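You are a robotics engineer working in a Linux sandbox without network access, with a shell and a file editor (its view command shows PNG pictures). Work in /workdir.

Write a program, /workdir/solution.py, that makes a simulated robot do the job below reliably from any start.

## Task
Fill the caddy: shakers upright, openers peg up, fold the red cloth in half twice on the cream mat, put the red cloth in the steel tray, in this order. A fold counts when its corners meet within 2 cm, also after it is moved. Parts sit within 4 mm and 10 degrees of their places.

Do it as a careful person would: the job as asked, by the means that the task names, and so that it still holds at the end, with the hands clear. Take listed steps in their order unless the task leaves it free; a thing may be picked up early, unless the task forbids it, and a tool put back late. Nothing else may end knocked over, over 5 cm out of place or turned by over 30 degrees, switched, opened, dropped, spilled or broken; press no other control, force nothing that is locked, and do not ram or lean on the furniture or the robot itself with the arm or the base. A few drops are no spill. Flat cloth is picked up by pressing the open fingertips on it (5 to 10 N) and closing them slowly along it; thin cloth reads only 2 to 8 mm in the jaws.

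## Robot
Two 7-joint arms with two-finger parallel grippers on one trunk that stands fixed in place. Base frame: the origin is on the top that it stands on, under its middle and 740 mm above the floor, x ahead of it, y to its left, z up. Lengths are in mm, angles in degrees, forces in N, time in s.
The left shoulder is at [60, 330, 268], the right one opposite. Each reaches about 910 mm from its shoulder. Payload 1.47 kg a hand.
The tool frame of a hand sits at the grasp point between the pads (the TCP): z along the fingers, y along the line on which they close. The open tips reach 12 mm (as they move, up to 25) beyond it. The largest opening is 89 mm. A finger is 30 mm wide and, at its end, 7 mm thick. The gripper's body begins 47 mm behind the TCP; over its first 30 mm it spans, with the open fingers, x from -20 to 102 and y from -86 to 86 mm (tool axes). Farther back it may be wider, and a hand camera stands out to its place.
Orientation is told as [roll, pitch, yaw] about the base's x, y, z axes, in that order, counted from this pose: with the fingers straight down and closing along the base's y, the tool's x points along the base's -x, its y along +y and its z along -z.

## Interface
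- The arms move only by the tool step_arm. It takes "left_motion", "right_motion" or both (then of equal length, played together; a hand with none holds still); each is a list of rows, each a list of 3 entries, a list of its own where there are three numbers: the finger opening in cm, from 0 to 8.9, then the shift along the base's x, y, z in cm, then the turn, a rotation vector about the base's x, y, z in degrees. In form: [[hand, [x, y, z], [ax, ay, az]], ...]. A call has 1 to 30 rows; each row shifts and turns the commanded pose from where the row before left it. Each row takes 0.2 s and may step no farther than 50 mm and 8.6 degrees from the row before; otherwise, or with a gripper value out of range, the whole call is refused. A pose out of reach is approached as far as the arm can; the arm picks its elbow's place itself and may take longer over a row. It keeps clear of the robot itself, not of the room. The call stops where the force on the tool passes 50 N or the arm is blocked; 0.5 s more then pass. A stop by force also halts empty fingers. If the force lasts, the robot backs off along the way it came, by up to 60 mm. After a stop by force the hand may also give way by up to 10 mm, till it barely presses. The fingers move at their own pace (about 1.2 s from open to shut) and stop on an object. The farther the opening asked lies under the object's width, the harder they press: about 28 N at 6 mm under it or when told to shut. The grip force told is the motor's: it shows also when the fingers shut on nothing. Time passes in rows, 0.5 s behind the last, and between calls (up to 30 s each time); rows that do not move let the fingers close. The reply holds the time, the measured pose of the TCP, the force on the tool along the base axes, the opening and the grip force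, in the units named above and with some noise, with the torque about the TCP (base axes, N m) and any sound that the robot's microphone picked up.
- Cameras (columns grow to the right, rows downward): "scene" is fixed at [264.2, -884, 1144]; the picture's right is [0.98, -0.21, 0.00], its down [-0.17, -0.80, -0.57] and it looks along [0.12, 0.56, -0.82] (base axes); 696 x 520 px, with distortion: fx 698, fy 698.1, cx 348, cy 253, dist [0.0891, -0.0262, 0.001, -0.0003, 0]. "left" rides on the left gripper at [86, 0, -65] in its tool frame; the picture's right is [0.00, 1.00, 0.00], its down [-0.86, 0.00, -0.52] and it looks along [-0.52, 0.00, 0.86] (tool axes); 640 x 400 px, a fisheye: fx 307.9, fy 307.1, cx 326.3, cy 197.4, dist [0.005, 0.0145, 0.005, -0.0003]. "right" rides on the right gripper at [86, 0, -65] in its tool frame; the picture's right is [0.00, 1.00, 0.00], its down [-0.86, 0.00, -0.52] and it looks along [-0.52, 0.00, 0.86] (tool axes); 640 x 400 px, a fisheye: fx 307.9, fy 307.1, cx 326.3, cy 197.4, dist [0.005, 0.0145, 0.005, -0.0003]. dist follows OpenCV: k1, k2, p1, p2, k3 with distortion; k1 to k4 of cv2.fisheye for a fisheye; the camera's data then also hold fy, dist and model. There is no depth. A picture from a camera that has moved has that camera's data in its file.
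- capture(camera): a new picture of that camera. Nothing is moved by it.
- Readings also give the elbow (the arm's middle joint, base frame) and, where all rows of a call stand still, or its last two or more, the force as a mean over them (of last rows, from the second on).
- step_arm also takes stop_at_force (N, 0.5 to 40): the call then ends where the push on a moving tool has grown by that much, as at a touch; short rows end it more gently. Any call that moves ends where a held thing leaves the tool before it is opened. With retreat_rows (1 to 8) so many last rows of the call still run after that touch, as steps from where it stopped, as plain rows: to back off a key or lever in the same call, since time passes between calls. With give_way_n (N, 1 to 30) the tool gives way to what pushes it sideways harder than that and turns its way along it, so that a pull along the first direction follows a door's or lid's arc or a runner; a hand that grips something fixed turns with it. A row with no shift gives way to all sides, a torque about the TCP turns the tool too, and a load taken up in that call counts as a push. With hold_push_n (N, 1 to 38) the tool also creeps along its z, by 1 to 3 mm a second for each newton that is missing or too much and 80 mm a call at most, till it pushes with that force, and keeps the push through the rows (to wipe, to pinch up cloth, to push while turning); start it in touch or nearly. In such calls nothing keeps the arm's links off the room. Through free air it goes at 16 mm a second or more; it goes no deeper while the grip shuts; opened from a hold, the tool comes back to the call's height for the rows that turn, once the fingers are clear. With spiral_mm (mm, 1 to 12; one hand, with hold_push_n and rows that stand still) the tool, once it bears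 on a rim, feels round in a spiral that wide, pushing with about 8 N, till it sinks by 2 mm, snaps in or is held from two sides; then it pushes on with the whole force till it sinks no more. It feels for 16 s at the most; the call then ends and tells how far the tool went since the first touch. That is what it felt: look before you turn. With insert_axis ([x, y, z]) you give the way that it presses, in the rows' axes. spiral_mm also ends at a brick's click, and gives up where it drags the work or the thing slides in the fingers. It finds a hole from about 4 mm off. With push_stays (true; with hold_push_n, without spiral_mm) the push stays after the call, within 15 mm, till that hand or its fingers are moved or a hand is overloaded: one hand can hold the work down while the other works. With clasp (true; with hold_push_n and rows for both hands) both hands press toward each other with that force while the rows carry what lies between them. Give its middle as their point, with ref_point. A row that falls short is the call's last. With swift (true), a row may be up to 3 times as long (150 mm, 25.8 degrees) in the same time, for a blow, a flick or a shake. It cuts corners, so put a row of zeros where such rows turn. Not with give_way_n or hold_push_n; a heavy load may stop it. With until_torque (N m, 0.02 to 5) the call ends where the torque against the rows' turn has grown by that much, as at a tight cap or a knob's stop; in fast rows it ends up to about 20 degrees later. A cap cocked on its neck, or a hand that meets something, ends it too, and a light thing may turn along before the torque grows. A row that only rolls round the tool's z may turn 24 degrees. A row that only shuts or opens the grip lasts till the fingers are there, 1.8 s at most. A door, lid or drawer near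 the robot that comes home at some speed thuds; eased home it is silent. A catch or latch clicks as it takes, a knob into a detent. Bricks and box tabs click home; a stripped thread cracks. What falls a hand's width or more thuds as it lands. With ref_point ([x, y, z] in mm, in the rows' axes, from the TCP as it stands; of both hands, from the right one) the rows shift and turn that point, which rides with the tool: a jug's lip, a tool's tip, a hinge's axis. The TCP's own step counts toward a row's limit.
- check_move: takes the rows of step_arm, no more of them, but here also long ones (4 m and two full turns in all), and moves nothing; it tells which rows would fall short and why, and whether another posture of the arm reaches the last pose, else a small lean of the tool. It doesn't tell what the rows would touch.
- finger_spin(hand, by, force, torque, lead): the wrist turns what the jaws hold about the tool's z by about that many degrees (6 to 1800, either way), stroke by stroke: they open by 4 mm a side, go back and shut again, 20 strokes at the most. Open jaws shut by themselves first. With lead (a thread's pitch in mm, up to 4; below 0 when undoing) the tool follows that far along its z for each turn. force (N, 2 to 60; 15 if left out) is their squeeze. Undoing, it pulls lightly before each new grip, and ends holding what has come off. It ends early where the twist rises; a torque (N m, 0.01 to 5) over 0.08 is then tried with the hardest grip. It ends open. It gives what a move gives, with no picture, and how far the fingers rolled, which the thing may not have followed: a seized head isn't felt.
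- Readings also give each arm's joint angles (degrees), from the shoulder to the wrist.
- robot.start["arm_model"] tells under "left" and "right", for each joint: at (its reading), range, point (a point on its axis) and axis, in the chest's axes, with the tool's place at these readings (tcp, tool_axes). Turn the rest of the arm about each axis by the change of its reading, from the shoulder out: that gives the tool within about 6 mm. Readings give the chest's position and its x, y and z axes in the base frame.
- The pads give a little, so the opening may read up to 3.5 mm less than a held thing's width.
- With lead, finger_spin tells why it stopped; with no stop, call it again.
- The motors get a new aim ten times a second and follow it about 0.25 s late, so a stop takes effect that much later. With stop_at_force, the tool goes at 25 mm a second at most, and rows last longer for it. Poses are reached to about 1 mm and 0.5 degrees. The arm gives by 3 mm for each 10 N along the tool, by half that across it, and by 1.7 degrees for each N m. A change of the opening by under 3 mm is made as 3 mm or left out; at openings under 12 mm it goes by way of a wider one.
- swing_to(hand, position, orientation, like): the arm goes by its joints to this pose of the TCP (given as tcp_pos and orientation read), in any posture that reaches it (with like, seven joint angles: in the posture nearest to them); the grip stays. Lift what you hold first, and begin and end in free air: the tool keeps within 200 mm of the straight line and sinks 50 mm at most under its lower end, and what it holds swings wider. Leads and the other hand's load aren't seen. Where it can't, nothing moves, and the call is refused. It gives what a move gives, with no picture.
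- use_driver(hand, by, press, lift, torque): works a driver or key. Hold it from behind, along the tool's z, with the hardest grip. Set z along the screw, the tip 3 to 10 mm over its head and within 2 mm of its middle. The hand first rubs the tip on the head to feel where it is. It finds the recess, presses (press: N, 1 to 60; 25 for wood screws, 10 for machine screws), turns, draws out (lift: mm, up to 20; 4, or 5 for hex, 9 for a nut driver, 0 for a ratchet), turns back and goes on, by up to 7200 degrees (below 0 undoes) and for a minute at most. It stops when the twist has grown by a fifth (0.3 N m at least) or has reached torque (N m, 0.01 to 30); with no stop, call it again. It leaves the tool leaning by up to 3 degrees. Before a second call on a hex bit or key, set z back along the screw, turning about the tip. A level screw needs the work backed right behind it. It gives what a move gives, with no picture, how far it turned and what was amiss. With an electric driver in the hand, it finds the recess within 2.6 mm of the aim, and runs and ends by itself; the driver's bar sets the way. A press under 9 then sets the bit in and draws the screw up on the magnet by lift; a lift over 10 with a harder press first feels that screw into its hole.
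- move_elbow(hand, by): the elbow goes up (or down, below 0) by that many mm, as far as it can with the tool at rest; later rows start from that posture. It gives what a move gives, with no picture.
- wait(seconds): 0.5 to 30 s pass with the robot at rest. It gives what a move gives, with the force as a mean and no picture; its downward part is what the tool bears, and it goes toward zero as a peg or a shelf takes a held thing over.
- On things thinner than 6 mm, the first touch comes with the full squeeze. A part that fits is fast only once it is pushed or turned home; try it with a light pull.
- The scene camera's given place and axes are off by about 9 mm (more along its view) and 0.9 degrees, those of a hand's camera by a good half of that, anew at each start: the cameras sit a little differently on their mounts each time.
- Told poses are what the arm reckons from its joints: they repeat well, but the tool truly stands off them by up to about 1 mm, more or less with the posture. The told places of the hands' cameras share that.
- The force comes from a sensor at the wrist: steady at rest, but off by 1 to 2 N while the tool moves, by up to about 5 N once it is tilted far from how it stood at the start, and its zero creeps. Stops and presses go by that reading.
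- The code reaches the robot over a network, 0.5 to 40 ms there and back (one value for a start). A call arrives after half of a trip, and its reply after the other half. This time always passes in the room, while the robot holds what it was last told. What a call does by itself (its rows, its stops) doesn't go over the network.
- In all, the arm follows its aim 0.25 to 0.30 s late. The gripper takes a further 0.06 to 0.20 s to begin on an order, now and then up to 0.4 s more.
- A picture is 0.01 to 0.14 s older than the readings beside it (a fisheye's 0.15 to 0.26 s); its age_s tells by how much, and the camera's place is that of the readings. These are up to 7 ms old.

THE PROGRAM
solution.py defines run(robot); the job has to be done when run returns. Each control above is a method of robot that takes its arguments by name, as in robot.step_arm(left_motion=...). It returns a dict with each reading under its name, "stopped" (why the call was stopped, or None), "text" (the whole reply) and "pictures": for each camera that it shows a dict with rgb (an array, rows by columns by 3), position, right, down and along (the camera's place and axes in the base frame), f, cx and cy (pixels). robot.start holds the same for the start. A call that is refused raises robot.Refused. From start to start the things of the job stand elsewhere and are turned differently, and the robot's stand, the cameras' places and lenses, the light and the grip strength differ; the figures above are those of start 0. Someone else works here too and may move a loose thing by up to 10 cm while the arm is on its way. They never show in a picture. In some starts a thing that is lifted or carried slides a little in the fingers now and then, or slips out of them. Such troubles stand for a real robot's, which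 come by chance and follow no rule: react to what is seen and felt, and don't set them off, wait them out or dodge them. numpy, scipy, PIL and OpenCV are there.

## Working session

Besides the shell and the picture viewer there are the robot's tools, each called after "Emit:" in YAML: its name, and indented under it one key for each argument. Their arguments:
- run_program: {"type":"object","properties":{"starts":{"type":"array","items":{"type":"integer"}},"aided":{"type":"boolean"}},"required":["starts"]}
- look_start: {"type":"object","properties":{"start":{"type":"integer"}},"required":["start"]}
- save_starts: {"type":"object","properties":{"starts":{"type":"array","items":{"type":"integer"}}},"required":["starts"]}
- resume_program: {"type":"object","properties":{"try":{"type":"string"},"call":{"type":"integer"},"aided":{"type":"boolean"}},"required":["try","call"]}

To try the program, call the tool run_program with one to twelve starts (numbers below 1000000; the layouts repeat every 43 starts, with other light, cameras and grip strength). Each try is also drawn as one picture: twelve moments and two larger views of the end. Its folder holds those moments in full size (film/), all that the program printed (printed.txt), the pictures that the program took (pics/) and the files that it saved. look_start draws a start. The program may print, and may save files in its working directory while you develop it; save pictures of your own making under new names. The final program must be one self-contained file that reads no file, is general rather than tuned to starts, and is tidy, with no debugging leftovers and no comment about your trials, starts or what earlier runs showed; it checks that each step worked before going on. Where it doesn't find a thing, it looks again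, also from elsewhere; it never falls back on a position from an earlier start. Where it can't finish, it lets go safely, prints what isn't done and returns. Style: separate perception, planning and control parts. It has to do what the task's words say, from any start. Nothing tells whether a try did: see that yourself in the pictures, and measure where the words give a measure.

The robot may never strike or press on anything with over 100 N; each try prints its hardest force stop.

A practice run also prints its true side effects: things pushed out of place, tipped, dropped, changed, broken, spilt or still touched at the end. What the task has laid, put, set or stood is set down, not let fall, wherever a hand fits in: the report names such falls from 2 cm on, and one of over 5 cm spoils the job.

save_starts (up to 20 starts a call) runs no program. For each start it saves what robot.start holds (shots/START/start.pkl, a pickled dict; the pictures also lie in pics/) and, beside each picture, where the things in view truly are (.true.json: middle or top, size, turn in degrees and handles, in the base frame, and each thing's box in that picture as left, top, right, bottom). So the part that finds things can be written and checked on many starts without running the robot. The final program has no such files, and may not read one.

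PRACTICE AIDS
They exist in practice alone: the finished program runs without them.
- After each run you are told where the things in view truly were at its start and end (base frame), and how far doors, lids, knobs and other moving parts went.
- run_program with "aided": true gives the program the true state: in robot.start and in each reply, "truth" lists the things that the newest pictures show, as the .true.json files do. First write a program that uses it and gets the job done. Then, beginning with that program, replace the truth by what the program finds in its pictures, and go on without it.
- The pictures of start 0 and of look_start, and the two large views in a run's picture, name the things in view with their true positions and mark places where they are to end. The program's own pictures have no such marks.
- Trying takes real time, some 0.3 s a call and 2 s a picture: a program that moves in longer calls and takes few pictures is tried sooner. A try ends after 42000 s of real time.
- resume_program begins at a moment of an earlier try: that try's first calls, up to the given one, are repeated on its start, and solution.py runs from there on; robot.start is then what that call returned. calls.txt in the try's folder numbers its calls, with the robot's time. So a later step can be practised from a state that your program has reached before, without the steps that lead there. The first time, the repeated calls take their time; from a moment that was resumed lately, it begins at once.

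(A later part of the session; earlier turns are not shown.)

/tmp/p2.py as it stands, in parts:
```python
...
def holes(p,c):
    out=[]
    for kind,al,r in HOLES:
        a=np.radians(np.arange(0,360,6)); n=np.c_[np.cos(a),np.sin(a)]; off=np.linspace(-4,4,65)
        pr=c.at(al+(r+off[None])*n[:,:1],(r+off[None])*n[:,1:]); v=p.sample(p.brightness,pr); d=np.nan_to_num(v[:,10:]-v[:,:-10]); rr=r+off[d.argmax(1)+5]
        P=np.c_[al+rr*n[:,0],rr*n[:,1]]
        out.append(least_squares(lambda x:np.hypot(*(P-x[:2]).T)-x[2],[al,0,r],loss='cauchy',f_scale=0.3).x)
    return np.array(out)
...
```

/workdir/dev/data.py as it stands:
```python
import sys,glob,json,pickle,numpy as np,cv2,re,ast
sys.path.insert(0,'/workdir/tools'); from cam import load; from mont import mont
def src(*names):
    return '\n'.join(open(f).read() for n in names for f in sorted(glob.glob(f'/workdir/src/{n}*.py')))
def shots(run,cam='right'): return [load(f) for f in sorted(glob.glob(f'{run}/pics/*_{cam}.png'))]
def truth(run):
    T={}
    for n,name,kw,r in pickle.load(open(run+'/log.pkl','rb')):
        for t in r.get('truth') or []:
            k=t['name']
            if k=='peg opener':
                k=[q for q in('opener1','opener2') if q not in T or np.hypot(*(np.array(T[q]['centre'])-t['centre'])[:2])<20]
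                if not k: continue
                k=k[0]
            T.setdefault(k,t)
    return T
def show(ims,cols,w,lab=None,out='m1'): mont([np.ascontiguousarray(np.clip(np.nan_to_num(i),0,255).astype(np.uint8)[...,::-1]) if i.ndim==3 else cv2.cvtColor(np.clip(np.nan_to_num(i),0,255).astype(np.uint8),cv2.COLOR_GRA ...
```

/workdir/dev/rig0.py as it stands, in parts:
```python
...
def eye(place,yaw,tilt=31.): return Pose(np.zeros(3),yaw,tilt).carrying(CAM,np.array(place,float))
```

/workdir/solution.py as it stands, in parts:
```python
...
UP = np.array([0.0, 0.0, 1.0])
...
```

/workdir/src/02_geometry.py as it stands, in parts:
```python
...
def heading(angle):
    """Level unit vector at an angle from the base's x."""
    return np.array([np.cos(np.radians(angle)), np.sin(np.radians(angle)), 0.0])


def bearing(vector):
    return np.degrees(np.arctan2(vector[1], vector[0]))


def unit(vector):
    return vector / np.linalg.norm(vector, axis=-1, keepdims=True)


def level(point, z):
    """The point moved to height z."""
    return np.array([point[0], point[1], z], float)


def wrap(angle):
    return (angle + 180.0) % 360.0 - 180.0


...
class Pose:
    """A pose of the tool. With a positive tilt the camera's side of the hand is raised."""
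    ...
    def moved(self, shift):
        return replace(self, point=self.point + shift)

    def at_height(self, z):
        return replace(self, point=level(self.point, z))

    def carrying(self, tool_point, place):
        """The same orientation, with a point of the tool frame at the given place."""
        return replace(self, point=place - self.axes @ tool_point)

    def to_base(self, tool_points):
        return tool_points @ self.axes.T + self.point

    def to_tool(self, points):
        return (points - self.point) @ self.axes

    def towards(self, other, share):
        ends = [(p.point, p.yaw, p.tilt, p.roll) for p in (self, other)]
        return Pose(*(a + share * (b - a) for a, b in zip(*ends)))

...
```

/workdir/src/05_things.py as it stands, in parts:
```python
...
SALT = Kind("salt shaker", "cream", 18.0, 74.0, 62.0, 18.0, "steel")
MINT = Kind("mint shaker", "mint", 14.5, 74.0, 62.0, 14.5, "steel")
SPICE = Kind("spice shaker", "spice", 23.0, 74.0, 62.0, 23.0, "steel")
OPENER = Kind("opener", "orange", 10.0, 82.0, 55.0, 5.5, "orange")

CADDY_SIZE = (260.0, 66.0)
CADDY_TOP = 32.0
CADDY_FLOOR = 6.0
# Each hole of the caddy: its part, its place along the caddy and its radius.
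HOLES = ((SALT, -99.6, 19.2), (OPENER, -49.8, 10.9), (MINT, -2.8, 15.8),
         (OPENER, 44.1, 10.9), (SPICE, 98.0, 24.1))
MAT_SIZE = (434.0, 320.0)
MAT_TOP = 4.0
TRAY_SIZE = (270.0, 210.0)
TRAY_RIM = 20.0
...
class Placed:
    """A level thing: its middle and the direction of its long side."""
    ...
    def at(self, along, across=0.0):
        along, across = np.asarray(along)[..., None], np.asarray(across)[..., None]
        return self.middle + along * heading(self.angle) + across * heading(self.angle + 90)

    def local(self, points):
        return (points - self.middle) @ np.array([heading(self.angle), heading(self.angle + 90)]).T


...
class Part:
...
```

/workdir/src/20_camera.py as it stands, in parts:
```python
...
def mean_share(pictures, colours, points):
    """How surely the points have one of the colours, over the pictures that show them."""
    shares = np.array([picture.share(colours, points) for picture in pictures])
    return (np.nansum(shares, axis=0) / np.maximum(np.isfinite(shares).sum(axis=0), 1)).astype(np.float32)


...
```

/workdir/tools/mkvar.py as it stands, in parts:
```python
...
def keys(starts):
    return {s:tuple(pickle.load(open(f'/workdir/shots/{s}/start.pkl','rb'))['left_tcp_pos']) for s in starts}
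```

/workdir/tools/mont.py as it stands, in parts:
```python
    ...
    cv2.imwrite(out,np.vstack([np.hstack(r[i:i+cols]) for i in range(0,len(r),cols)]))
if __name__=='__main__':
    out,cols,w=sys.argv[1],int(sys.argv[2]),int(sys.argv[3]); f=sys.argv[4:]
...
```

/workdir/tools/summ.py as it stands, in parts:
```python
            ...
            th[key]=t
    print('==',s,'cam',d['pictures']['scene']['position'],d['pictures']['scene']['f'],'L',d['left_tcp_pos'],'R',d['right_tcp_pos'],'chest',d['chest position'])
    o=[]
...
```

```bash
cd /workdir; python3 - <<'E'
s=open('src/05_things.py').read()
s=s.replace('''((SALT, -99.6, 19.2), (OPENER, -49.8, 10.9), (MINT, -2.8, 15.8),
         (OPENER, 44.1, 10.9), (SPICE, 98.0, 24.1))''','''((SALT, -100.0, 19.2), (OPENER, -50.0, 11.0), (MINT, -3.0, 15.8),
         (OPENER, 44.0, 11.0), (SPICE, 98.0, 24.2))''').replace("(434.0, 320.0)","(440.0, 326.0)")
s=s.replace('''CADDY_SIZE =''','''CAP_HOLES_HEIGHT = 75.0      # of the holes in a shaker's cap, over its foot
CADDY_SIZE =''',1)
open('src/05_things.py','w').write(s)
E
cat >> src/25_find.py <<'E'


def find_wall(pictures, mat):
    """The table's end behind the mat, where the wall stands; its angle points into the wall."""
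    angle = mat.angle if heading(mat.angle) @ mat.middle > 0 else mat.angle + 180
    ahead = Placed(level(mat.middle, 0), angle)
    distances = np.arange(MAT_SIZE[0] / 2 + 20, 900, 4.0)
    lanes = ahead.at(*np.meshgrid(distances, np.linspace(-100, 100, 9)))
    green = np.median(mean_share(pictures, ["table"], lanes), axis=0) > 0.4
    return Placed(ahead.at(distances[np.argmax(np.cumsum(green - 0.5))]), angle)
E
cat > src/30_arm.py <<'E'


# ---------------------------------------------------------------- planning: the arm and the room

CAMERA = np.array([86.0, 0.0, -65.0])       # in the tool frame
CAMERA_LEAN = 31.0                          # the tilt at which the camera looks straight down
WRIST = np.array([0.0, 0.0, -247.0])
FINGER_HALF_WIDTH = 15.0
BASE_RADIUS = 66.0
MAST_RADIUS = 50.0                          # the robot's post, at the base's origin


def tip_reach(opening):
    """How far the fingertips reach beyond the TCP."""
    return 25.0 - 13.0 * (opening / 89.0) ** 2.4


def hand_balls(opening):
    """Balls (x, y, z, radius) in the tool frame that cover the hand and the wrist."""
    tip, half = tip_reach(opening), opening / 2
    balls = [(0, 0, z, 50) for z in (-110, -150, -200, -247)] + [(-45, 0, -120, 28), (50, 0, -100, 20)]
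    for side in (-1, 1):
        balls += [(x, side * (half + 4), tip - back, 4) for x in (-11, 0, 11) for back in (4, 14, 24)]
        balls += [(x, side * (half + 8), tip - back, 8) for x in (-7, 7) for back in (35, 47)]
        balls += [(0, side * (half + 16), tip - 62, 17), (0, side * (half + 22), -66, 20),
                  (0, side * 20, -70, 22), (83, side * 10, -67, 20)]
    return np.array(balls, float)


def part_balls(part):
    """Balls (x, y, z, radius) that stand for a part."""
    kind = part.kind
    rim = [np.cross(part.axis, heading(bearing(part.axis) + 90)), heading(bearing(part.axis) + 90)]
    ring = [(kind.radius - 4) * (np.cos(a) * rim[0] + np.sin(a) * rim[1]) for a in np.arange(8) * np.pi / 4]
    return np.array([[*(part.foot + part.axis * along + point), 4.0]
                     for along in np.linspace(4, kind.length - 4, 4) for point in ring])


class Arm:
    """The kinematics of one arm. Joint angles may come in batches, one posture a row."""

    def __init__(self, start, side):
        model, chest = start["arm_model"][side], np.array(start["chest position"])
        self.zero = np.array(model["at"])
        self.limits = np.array(model["range"])
        self.points = np.array(model["point"]) + chest
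        self.axes = unit(np.array(model["axis"]))
        self.tcp = np.array(model["tcp"]) + chest
        self.tool = np.array(model["tool_axes"]).T
        self.shoulder = self.points[0]
        self.sense = np.sign(self.axes[0, 2])

    def frames(self, joints):
        """The joints' points and axes, the TCP and the tool's axes."""
        turn, shift = np.tile(np.eye(3), (len(joints), 1, 1)), np.zeros((len(joints), 3))
        points, axes = [], []
        for point, axis, angle in zip(self.points, self.axes, np.radians(joints - self.zero).T):
            points.append(turn @ point + shift)
            axes.append(turn @ axis)
            turn = turn @ Rotation.from_rotvec(angle[:, None] * axis).as_matrix()
            shift = points[-1] - turn @ point
        return np.stack(points, 1), np.stack(axes, 1), turn @ self.tcp + shift, turn @ self.tool

    def _solve(self, joints, poses, free, rounds):
        """The least change of the free joints that reaches the poses, and whether it does."""
        goals, goal_axes = np.array([p.point for p in poses]), np.array([p.axes for p in poses])
        for _ in range(rounds):
            points, axes, tcp, tool = self.frames(joints)
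            slopes = np.concatenate([np.cross(axes, tcp[:, None] - points) / 1000, axes], axis=2) * free[:, None]
            turn = Rotation.from_matrix(goal_axes @ tool.transpose(0, 2, 1)).as_rotvec()
            error = np.concatenate([(goals - tcp) / 1000, turn], axis=1)
            pull = np.linalg.solve(slopes.transpose(0, 2, 1) @ slopes + 1e-5 * np.eye(6), error[..., None])
            step = np.degrees(slopes @ pull)[..., 0]
            joints = joints + step * np.minimum(1, 20 / (abs(step).max(axis=1, keepdims=True) + 1e-9))
        return joints, np.linalg.norm(error, axis=1) < 2e-3

    def slack(self, joints):
        """How far the postures are from the nearest joint limit."""
        return np.minimum(joints - self.limits[:, 0], self.limits[:, 1] - joints).min(axis=-1)

    def azimuth(self, pose):
        return bearing(pose.to_base(WRIST) - self.shoulder)

    def wound(self, pose):
        """The pose with its yaw counted so that the wrist need not pass its stop to get there."""
        azimuth = self.azimuth(pose)
        return replace(pose, yaw=azimuth + (pose.yaw - azimuth) % 360)

    def postures(self, poses):
        """The elbow-up postures for the poses and their slack, which is -1 out of reach."""
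        seeds = np.array([[self.sense * self.azimuth(p), -15, 0, 135, 0, 60,
                           self.sense * wrap(180 + self.azimuth(p) - p.yaw)] for p in poses])
        joints, reached = self._solve(seeds, poses, np.array([1.0, 1, 0, 1, 1, 1, 1]), 30)
        joints[:, 6] = wrap(joints[:, 6])
        return joints, np.where(reached, self.slack(joints), -1.0)

    def follow(self, joints, poses):
        """The postures that the arm takes along closely spaced poses, or None if it gets stuck."""
        path = [joints]
        for pose in poses:
            (joints,), (reached,) = self._solve(joints[None], [pose], np.ones(7), 4)
            if not reached or self.slack(joints) < 2:
                return None
            path.append(joints)
        return np.array(path)

    def arc(self, start, goal, step=40.0):
        """Closely spaced poses from start to goal that go round the shoulder, not past it."""
        start, goal = self.wound(start), self.wound(goal)
        spokes = [level(pose.point - self.shoulder, 0) for pose in (start, goal)]
        radii, angles = np.linalg.norm(spokes, axis=1), [bearing(spoke) for spoke in spokes]
        way = np.hypot(np.linalg.norm(goal.point - start.point), np.radians(angles[1] - angles[0]) * radii.max() / 2)
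        poses = []
        for share in np.linspace(0, 1, 1 + row_count(start, goal, way / step))[1:]:
            pose = start.towards(goal, share)
            spoke = heading(np.interp(share, (0, 1), angles)) * np.interp(share, (0, 1), radii)
            poses.append(replace(pose, point=level(self.shoulder + spoke, pose.point[2])))
        return poses

    def link_balls(self, joints):
        """Balls along the upper arm and the forearm, for each posture."""
        points = self.frames(joints)[0]
        chain = [points[:, a] + share * (points[:, b] - points[:, a])
                 for a, b in ((1, 2), (3, 5)) for share in (0.0, 0.25, 0.5, 0.75, 1.0)]
        radii = np.tile([62.0, 55, 50, 50, 55, 55, 50, 45, 45, 48], (len(joints), 1))
        return np.dstack([np.stack(chain, 1), radii])


def row_count(start, goal, least=1.0, turn=8.0):
    """How many rows the turn from start to goal takes, or `least` if that is more."""
    angle = np.hypot(goal.tilt - start.tilt, abs(goal.yaw - start.yaw) + abs(goal.roll - start.roll))
    return int(np.ceil(max(least, angle / turn, 1.0)))


def straight(start, goal, step=40.0):
    count = row_count(start, goal, np.linalg.norm(goal.point - start.point) / step)
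    return [start.towards(goal, k / count) for k in range(1, count + 1)]


def outside(*excesses):
    """The distance from a solid, given how far points lie beyond each of its pairs of faces."""
    excesses = np.array(np.broadcast_arrays(*excesses))
    return np.linalg.norm(np.maximum(excesses, 0), axis=0) + np.minimum(excesses.max(axis=0), 0)


@dataclass
class Room:
    """What is known of the table. `filled` holds the numbers of the caddy's filled holes."""
    mat: Placed = None
    wall: Placed = None
    tray: Placed = None
    caddy: Placed = None
    loose: tuple = ()
    filled: frozenset = frozenset()

    def seated(self, hole):
        """The part of a hole, as it is to stand there."""
        return Part(HOLES[hole][0], level(self.caddy.at(HOLES[hole][1]), CADDY_FLOOR), UP)

    def without(self, part):
        return replace(self, loose=tuple(other for other in self.loose if other is not part))

    def ground(self, point):
        """The height of what a part would rest on there."""
        for box, size in ((self.mat, MAT_SIZE), (self.tray, TRAY_SIZE)):
            if box is not None and (abs(box.local(point)) < np.array(size) / 2).all():
                return MAT_TOP
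        return 0.0

    def gaps(self, balls, floor=0.0):
        """The least distance of each set of balls from the things in the room; `floor` is added
        to that from the table and the mat, which the fingers may come close to."""
        points, z = balls[..., :3], balls[..., 2]
        gaps = [z + floor, np.hypot(points[..., 0], points[..., 1]) - MAST_RADIUS]
        if self.wall is not None:
            gaps.append(-self.wall.local(points)[..., 0] - 20)
        for box, size, top, bonus in ((self.mat, MAT_SIZE, MAT_TOP, floor), (self.tray, TRAY_SIZE, TRAY_RIM, 0),
                                      (self.caddy, CADDY_SIZE, CADDY_TOP, 0)):
            if box is not None:
                beyond = abs(box.local(points)) - np.array(size) / 2
                gaps.append(outside(beyond[..., 0], beyond[..., 1], z - top) + bonus)
        for part in (*self.loose, *map(self.seated, self.filled)):
            along = (points - part.middle) @ part.axis
            aside = np.linalg.norm(points - part.middle - along[..., None] * part.axis, axis=-1)
            gaps.append(outside(abs(along) - part.kind.length / 2, aside - part.kind.radius))
        return (np.min(gaps, axis=0) - balls[..., 3]).min(axis=-1)


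def placed_balls(poses, balls):
    """Balls of the tool frame in the base frame, one set a pose."""
    return np.array([np.c_[pose.to_base(balls[:, :3]), balls[:, 3]] for pose in poses])


def clearances(arm, room, poses, joints, opening):
    """For each pose: how clear the hand and the arm are of the room and of the robot itself."""
    hand, links = placed_balls(poses, hand_balls(opening)), arm.link_balls(joints)
    spoke = hand[..., :3] - arm.shoulder
    base = outside(np.hypot(spoke[..., 0], spoke[..., 1]) - BASE_RADIUS, spoke[..., 2]) - hand[..., 3]
    upper = links[:, None, :5] - hand[:, :, None] * (1, 1, 1, -1)
    own = np.minimum(base.min(axis=1), (np.linalg.norm(upper[..., :3], axis=-1) - upper[..., 3]).min(axis=(1, 2)))
    return np.min([room.gaps(hand, floor=10.0), room.gaps(links[:, 2:]), own], axis=0)
E
cat > src/35_plan.py <<'E'


# ---------------------------------------------------------------- planning: looks and parts

HOVER = 165.0            # height of the TCP from which a part is measured and approached
ENTRY = 12.0             # height of a carried part's foot over the caddy before it goes in


def ranked(arm, room, poses, opening, costs, least_gap=3.0):
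    """The usable poses as (cost, pose, joints), with tight places and strained postures last."""
    joints, slack = arm.postures(poses)
    gaps = clearances(arm, room, poses, joints, opening)
    strain = np.maximum(25 - slack, 0) / 8 + np.maximum(20 - abs(joints[:, 5]), 0) / 5
    costs = np.array(costs) + strain + abs(joints[:, 4]) / 60 + abs(joints[:, 6]) / 200 + np.maximum(16 - gaps, 0) / 3
    return [(costs[i], arm.wound(poses[i]), joints[i]) for i in np.argsort(costs)
            if slack[i] > 4 and gaps[i] >= least_gap]


def plan_looks(arm, room, target, distance, slant=0.0, yaws=range(0, 360, 15)):
    """Poses from which the camera sees the target, best at `slant` degrees from straight above."""
    poses, costs = [], []
    for yaw, lean in itertools.product(yaws, (0, 15, 30, 45)):
        place = target + distance * (np.cos(np.radians(lean)) * UP - np.sin(np.radians(lean)) * heading(yaw))
        for aim in (0, 15):
            pose = Pose(place, yaw, CAMERA_LEAN - lean - aim).carrying(CAMERA, place)
            if pose.point[2] >= HOVER - 15:
                poses.append(pose)
                costs.append(abs(lean - slant) / 12 + aim / 40)
    return [pose for _, pose, _ in ranked(arm, room, poses, 89.0, costs, 10.0)] if poses else []


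@dataclass(frozen=True)
class Transfer:
    """How a part goes into its hole. `foot` is the part's foot in the tool frame."""
    grip: Pose
    opening: float
    foot: np.ndarray
    seat: Pose           # with the part on the floor of its hole
    carry: list          # from the grip to just over the hole


def grip_on(part, yaw, tilt):
    """The pose that grips an upright part by its upper half, or a lying one near its head."""
    kind, reach = part.kind, tip_reach(2 * part.kind.radius)
    if part.upright:
        return Pose(part.foot, yaw, tilt).carrying(UP * (reach - 13), part.foot + UP * (kind.length - 21))
    cos, sin, _ = heading(abs(tilt))
    corner = np.array([-np.sign(tilt) * FINGER_HALF_WIDTH, 0.0, reach])
    depth = min(kind.radius - 2, 12.0)
    contact = part.foot + part.axis * (kind.body - 10 if kind is OPENER else kind.length - 18)
    # The handle crosses the pad's lowest corner; `contact` is the middle of that line.
    offset = depth * (cos / sin - sin / cos) / 2
    return Pose(contact, yaw, tilt).carrying(corner, contact - UP * depth - part.axis * offset * np.sign(-tilt))


def grip_choices(part):
    """Ways to hold a part, as (cost, tilt at the grip, yaws there, tilt at the caddy)."""
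    if part.upright:
        return [(abs(tilt) / 12, tilt, np.arange(0, 360, 10), tilt) for tilt in (0, -12, -22, -32, 15)]
    angle = bearing(part.axis)
    return ([(abs(tilt + 25) / 10, tilt, [angle + 180], tilt + 90) for tilt in (-15, -20, -25, -30)]
            + [(3.0, tilt, [angle], tilt - 90) for tilt in (55, 62)])


def plan_carry(arm, room, part, grip, joints, seat):
    """The lowest clear way from the grip to just over the hole, or None."""
    load = part_balls(part)
    load[:, :3] = grip.to_tool(load[:, :3])
    entry = seat.moved(UP * (CADDY_TOP - CADDY_FLOOR + ENTRY))
    for rise in (0, 25, 50, 80):
        height = max(entry.point[2], grip.point[2] + 40) + rise
        lift = straight(grip, grip.at_height(height), 25.0)
        way = lift + arm.arc(lift[-1], entry.at_height(height))
        way += straight(way[-1], entry) if height > entry.point[2] + 1 else []
        if room.gaps(placed_balls(way[len(lift) - 1:], load)).min() < ENTRY - 3:
            continue
        whole = way + straight(way[-1], seat)
        path = arm.follow(joints, whole)
        if path is not None and clearances(arm, room, whole, path[1:], 2 * part.kind.radius).min() >= 2:
            return way
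    return None


def plan_transfers(arm, room, part, hole):
    """Ways to put the part into the hole, the best first."""
    others, goal = room.without(part), room.seated(hole)
    width = 2 * part.kind.radius
    opening = width + (24 if part.upright else 14)
    pairs = []
    for cost, grip_tilt, yaws, seat_tilt in grip_choices(part):
        grips = [grip_on(part, yaw, grip_tilt) for yaw in yaws]
        foot = grips[0].to_tool(part.foot)
        seats = [Pose(goal.foot, room.caddy.angle + turn, seat_tilt).carrying(foot, goal.foot)
                 for turn in range(0, 360, 10)]
        starts = ranked(arm, others, grips, opening, [cost] * len(grips))
        ends = ranked(arm, others, seats, width + 10, [0] * len(seats), 2.0)
        pairs += [(a + b + abs(grip.yaw - seat.yaw) / 150, grip, seat, foot)
                  for (a, grip, _), (b, seat, _) in itertools.product(starts[:10], ends[:10])]
    for _, grip, seat, foot in sorted(pairs, key=lambda pair: pair[0])[:60]:
        hover = grip.at_height(HOVER)
        (joints,), (slack,) = arm.postures([hover])
        descent = straight(hover, grip, 25.0)
        path = arm.follow(joints, descent) if slack > 4 else None
        if path is None or clearances(arm, others, [hover, *descent], path, opening).min() < 2:
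            continue
        carry = plan_carry(arm, others, part, grip, path[-1], seat)
        if carry is not None:
            yield Transfer(grip, opening, foot, seat, carry)
E
cat > /tmp/t1.py <<'E'
import sys,time; sys.path.insert(0,'/workdir/dev')
from data import *
exec(src('0','2','3'))
def world(s):
    T={}
    for c in('scene','right','left'):
        for t in json.load(open(f'/workdir/shots/{s}/pics/000_{c}.true.json'))['things']: T[(t['name'],tuple(t.get('centre',t.get('top'))))]=t
    room=Room(); loose=[]
    for (n,c),t in T.items():
        c=np.array(c)
        if n=='cream mat': room.mat=Placed(c,t['yaw']+90); room.wall=Placed(room.mat.at(365),t['yaw']+90)
        if n=='tray': room.tray=Placed(c,t['yaw'])
        if n=='stall caddy': room.caddy=Placed(level(c,32),t['yaw'])
        for k in(SALT,MINT,SPICE):
            if n==k.name: loose.append(Part(k,level(c,0),UP))
        if n=='peg opener': a=heading(t['yaw']+90); loose.append(Part(OPENER,level(c,10)-41*a,a))
    room.loose=tuple(loose); return room
if __name__=='__main__':
  for s in map(int,sys.argv[1:]):
    d=pickle.load(open(f'/workdir/shots/{s}/start.pkl','rb')); arm=Arm(d,'right'); room=world(s); o=f'{s}:'; t0=time.time()
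    for group in((0,2,4),(1,3)):
        for h in sorted(group,key=lambda h:np.linalg.norm(room.seated(h).foot-arm.shoulder)):
            c=[p for p in room.loose if p.kind is HOLES[h][0]]
            if not c: o+=' missing'; continue
            for p in c:
                t=next(plan_transfers(arm,room,p,h),None)
                if t: break
            o+=f' {p.kind.name[:4]}'+(f'[t{t.grip.tilt:.0f} y{t.grip.yaw:.0f}>{t.seat.yaw:.0f} z{max(q.point[2] for q in t.carry):.0f} n{len(t.carry)}]' if t else '[NONE]')
            room=replace(room.without(p),filled=room.filled|{h})
    print(o,round(time.time()-t0,1))
E
python3 /tmp/t1.py $(seq 0 42)
```

```text
0: salt[t-32 y220>184 z106 n7] mint[t-12 y240>184 z158 n14] spic[t0 y190>184 z106 n7] open[NONE] open[NONE] 1.5
1: salt[t-22 y210>187 z107 n5] mint[t0 y190>187 z108 n6] spic[t-22 y240>187 z106 n12] open[NONE] open[NONE] 1.5
2: salt[t-22 y250>166 z107 n13] mint[t-12 y180>166 z108 n5] spic[t0 y180>176 z106 n5] open[NONE] open[NONE] 1.5
3: salt[t-32 y240>173 z106 n11] mint[t-12 y200>183 z108 n5] spic[t0 y190>183 z106 n5] open[NONE] open[NONE] 1.5
4: salt[t0 y170>163 z108 n6] mint[t0 y180>173 z108 n8] spic[t0 y180>183 z106 n9] open[NONE] open[NONE] 1.5
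5: salt[t-32 y220>150 z106 n11] mint[t-12 y180>170 z108 n5] spic[t0 y170>170 z106 n5] open[NONE] open[NONE] 1.5
6: spic[t-22 y180>147 z106 n11] mint[t-22 y180>167 z107 n5] salt[t-22 y190>167 z107 n8] open[NONE] open[NONE] 1.6
7: salt[t0 y170>166 z108 n5] mint[t0 y170>176 z158 n12] spic[t0 y190>186 z106 n5] open[NONE] open[NONE] 1.5
8: salt[t-32 y230>180 z156 n13] mint[t-22 y200>180 z107 n6] spic[t0 y180>180 z106 n6] open[NONE] open[NONE] 1.5
9: salt[t0 y180>175 z108 n6] mint[t-12 y170>175 z108 n9] spic[t0 y190>185 z106 n5] open[NONE] open[NONE] 1.5
10: salt[t0 y160>161 z108 n5] mint[t0 y180>181 z108 n5] spic[t0 y190>191 z106 n5] open[NONE] open[NONE] 1.5
11: salt[t-32 y250>179 z156 n15] mint[t0 y180>179 z108 n6] spic[t-12 y200>179 z106 n8] open[NONE] open[NONE] 1.5
12: salt[t-22 y200>157 z157 n12] mint[t0 y170>167 z108 n5] spic[t0 y190>187 z106 n6] open[NONE] open[NONE] 1.5
13: salt[t0 y180>175 z108 n7] mint[t0 y180>185 z108 n7] spic[t0 y180>185 z106 n5] open[NONE] open[NONE] 1.5
14: salt[t-32 y240>186 z106 n9] mint[t-12 y240>176 z108 n13] spic[t-12 y200>186 z106 n7] open[NONE] open[NONE] 1.6
15: salt[t-32 y220>178 z106 n8] mint[t-22 y240>178 z107 n10] spic[t0 y180>178 z106 n6] open[NONE] open[NONE] 1.6
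16: salt[t-22 y230>175 z107 n9] mint[t-22 y260>185 z157 n16] spic[t0 y190>185 z106 n6] open[NONE] open[NONE] 1.6
17: salt[t-32 y210>155 z106 n9] mint[t0 y180>175 z108 n7] spic[t-12 y250>175 z106 n13] open[NONE] open[NONE] 1.5
18: salt[t-32 y220>169 z106 n11] mint[t-22 y210>169 z107 n8] spic[t0 y180>179 z106 n5] open[NONE] open[NONE] 1.5
19: salt[t0 y160>165 z108 n5] mint[t-22 y150>175 z157 n14] spic[t0 y190>185 z106 n6] open[NONE] open[NONE] 1.5
20: salt[t-12 y180>177 z157 n13] mint[t0 y180>177 z108 n6] spic[t0 y170>177 z156 n15] open[NONE] open[NONE] 1.6
21: salt[t-32 y250>160 z106 n14] mint[t-12 y200>170 z108 n6] spic[t-12 y190>170 z106 n6] open[NONE] open[NONE] 1.5
22: spic[t-12 y150>139 z106 n9] mint[t-22 y150>149 z107 n6] salt[t0 y180>179 z108 n6] open[NONE] open[NONE] 1.5
23: spic[t0 y190>185 z106 n13] mint[t0 y190>185 z108 n11] salt[t0 y190>185 z108 n6] open[NONE] open[NONE] 1.6
24: salt[t0 y200>193 z108 n7] mint[t-22 y180>183 z107 n9] spic[t0 y200>193 z106 n5] open[NONE] open[NONE] 1.5
25: salt[t-22 y190>163 z157 n13] mint[t0 y170>173 z108 n6] spic[t0 y180>183 z106 n5] open[NONE] open[NONE] 1.6
26: salt[t-22 y210>179 z107 n10] mint[t-22 y180>179 z107 n9] spic[t0 y200>199 z106 n5] open[NONE] open[NONE] 1.5
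27: salt[t0 y170>165 z108 n6] mint[t0 y150>155 z108 n5] spic[t0 y190>185 z106 n5] open[NONE] open[NONE] 1.5
28: salt[t0 y160>161 z108 n7] mint[t0 y180>181 z108 n6] spic[t0 y190>191 z106 n6] open[NONE] open[NONE] 1.6
29: spic[t-12 y170>149 z106 n8] mint[t-12 y180>159 z108 n5] salt[t-32 y210>169 z106 n8] open[NONE] open[NONE] 1.6
30: salt[t-32 y240>191 z106 n9] mint[t-32 y170>181 z156 n11] spic[t0 y220>221 z106 n5] open[NONE] open[NONE] 1.6
31: salt[t-32 y200>180 z106 n5] mint[t-22 y230>190 z107 n9] spic[t0 y190>190 z106 n5] open[NONE] open[NONE] 1.6
32: salt[t-32 y260>178 z106 n13] mint[t-12 y200>178 z108 n6] spic[t0 y190>188 z106 n5] open[NONE] open[NONE] 1.6
33: salt[t-32 y220>173 z106 n8] mint[t-12 y200>183 z108 n6] spic[t0 y180>183 z106 n5] open[NONE] open[NONE] 1.5
34: spic[t0 y170>168 z106 n9] mint[t-12 y160>158 z108 n7] salt[t0 y180>178 z108 n5] open[NONE] open[NONE] 1.6
35: salt[t-32 y230>186 z106 n8] mint[t-22 y240>186 z107 n9] spic[t0 y200>196 z106 n6] open[NONE] open[NONE] 1.5
36: salt[t0 y180>175 z108 n5] mint[t0 y170>175 z108 n7] spic[t0 y190>185 z106 n5] open[NONE] open[NONE] 1.6
37: salt[t-22 y220>180 z107 n7] mint[t-12 y190>180 z108 n6] spic[t0 y190>190 z106 n5] open[NONE] open[NONE] 1.5
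38: salt[t-32 y240>180 z156 n14] mint[t0 y180>180 z108 n7] spic[t-12 y200>180 z106 n8] open[NONE] open[NONE] 1.6
39: spic[t-22 y200>166 z106 n9] mint[t-22 y190>176 z107 n5] salt[t-22 y240>176 z107 n12] open[NONE] open[NONE] 1.5
40: salt[t-32 y220>174 z156 n12] mint[t0 y190>184 z108 n6] spic[t-22 y200>194 z156 n13] open[NONE] open[NONE] 1.6
41: salt[t-32 y120>146 z106 n6] mint[t-22 y210>156 z157 n13] spic[t0 y170>166 z106 n6] open[NONE] open[NONE] 1.5
42: salt[t-22 y220>182 z107 n7] mint[t-22 y240>182 z107 n10] spic[t0 y190>182 z106 n5] open[NONE] open[NONE] 1.6
```

```bash
cd /workdir; ls; wc -l src/* dev/*; cat src/00_head.py src/02_geometry.py src/05_things.py
```

```text
dev
exp
pics
runs
shots
solution.py
src
start0
tools
view
   19 src/00_head.py
   61 src/02_geometry.py
   63 src/05_things.py
  169 src/20_camera.py
  228 src/25_find.py
  201 src/30_arm.py
  108 src/35_plan.py
   17 dev/data.py
   42 dev/rig0.py
   34 dev/s1.py
   37 dev/spy.py
  979 total
"""Fill the caddy, fold the red cloth twice on the mat and put it in the tray.

Lengths are in mm, angles in degrees, forces in N; places are in the base frame.
"""
import itertools
from dataclasses import dataclass, replace
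from functools import cached_property

import cv2
import numpy as np
from scipy import ndimage
from scipy.optimize import least_squares, minimize
from scipy.spatial.transform import Rotation

UP = np.array([0.0, 0.0, 1.0])


class Failure(Exception):
    """A step of the job did not work."""


# ---------------------------------------------------------------- geometry

def heading(angle):
    """Level unit vector at an angle from the base's x."""
    return np.array([np.cos(np.radians(angle)), np.sin(np.radians(angle)), 0.0])


def bearing(vector):
    return np.degrees(np.arctan2(vector[1], vector[0]))


def unit(vector):
    return vector / np.linalg.norm(vector, axis=-1, keepdims=True)


def level(point, z):
    """The point moved to height z."""
    return np.array([point[0], point[1], z], float)


def wrap(angle):
    return (angle + 180.0) % 360.0 - 180.0


@dataclass(frozen=True)
class Pose:
    """A pose of the tool. With a positive tilt the camera's side of the hand is raised."""
    point: np.ndarray
    yaw: float
    tilt: float = 0.0
    roll: float = 0.0

    @property
    def axes(self):
        turn = Rotation.from_euler("xyz", [self.roll, self.tilt, self.yaw], degrees=True)
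        return turn.as_matrix() @ np.diag([-1.0, 1.0, -1.0])

    def moved(self, shift):
        return replace(self, point=self.point + shift)

    def at_height(self, z):
        return replace(self, point=level(self.point, z))

    def carrying(self, tool_point, place):
        """The same orientation, with a point of the tool frame at the given place."""
        return replace(self, point=place - self.axes @ tool_point)

    def to_base(self, tool_points):
        return tool_points @ self.axes.T + self.point

    def to_tool(self, points):
        return (points - self.point) @ self.axes

    def towards(self, other, share):
        ends = [(p.point, p.yaw, p.tilt, p.roll) for p in (self, other)]
        return Pose(*(a + share * (b - a) for a, b in zip(*ends)))

    def turn_to(self, other):
        return Rotation.from_matrix(other.axes @ self.axes.T).as_rotvec(degrees=True)


# ---------------------------------------------------------------- the things of the job

@dataclass(frozen=True)
class Kind:
    """A round part. Its axis runs from its foot to its head: a cap or a peg."""
    name: str
    colour: str
    radius: float
    length: float
    body: float              # length from the foot to the head
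    head_radius: float
    head_colour: str


SALT = Kind("salt shaker", "cream", 18.0, 74.0, 62.0, 18.0, "steel")
MINT = Kind("mint shaker", "mint", 14.5, 74.0, 62.0, 14.5, "steel")
SPICE = Kind("spice shaker", "spice", 23.0, 74.0, 62.0, 23.0, "steel")
OPENER = Kind("opener", "orange", 10.0, 82.0, 55.0, 5.5, "orange")

CAP_HOLES_HEIGHT = 75.0      # of the holes in a shaker's cap, over its foot
CADDY_SIZE = (260.0, 66.0)
CADDY_TOP = 32.0
CADDY_FLOOR = 6.0
# Each hole of the caddy: its part, its place along the caddy and its radius.
HOLES = ((SALT, -100.0, 19.2), (OPENER, -50.0, 11.0), (MINT, -3.0, 15.8),
         (OPENER, 44.0, 11.0), (SPICE, 98.0, 24.2))
MAT_SIZE = (440.0, 326.0)
MAT_TOP = 4.0
TRAY_SIZE = (270.0, 210.0)
TRAY_RIM = 20.0
CLOTH_SIZE = (383.0, 283.0)
CLOTH_TOP = 5.5


@dataclass(frozen=True)
class Placed:
    """A level thing: its middle and the direction of its long side."""
    middle: np.ndarray
    angle: float

    def at(self, along, across=0.0):
        along, across = np.asarray(along)[..., None], np.asarray(across)[..., None]
        return self.middle + along * heading(self.angle) + across * heading(self.angle + 90)

    def local(self, points):
        return (points - self.middle) @ np.array([heading(self.angle), heading(self.angle + 90)]).T


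@dataclass(frozen=True)
class Part:
    kind: Kind
    foot: np.ndarray
    axis: np.ndarray

    @property
    def upright(self):
        return self.axis[2] > 0.7

    @property
    def middle(self):
        return self.foot + self.axis * self.kind.length / 2
```

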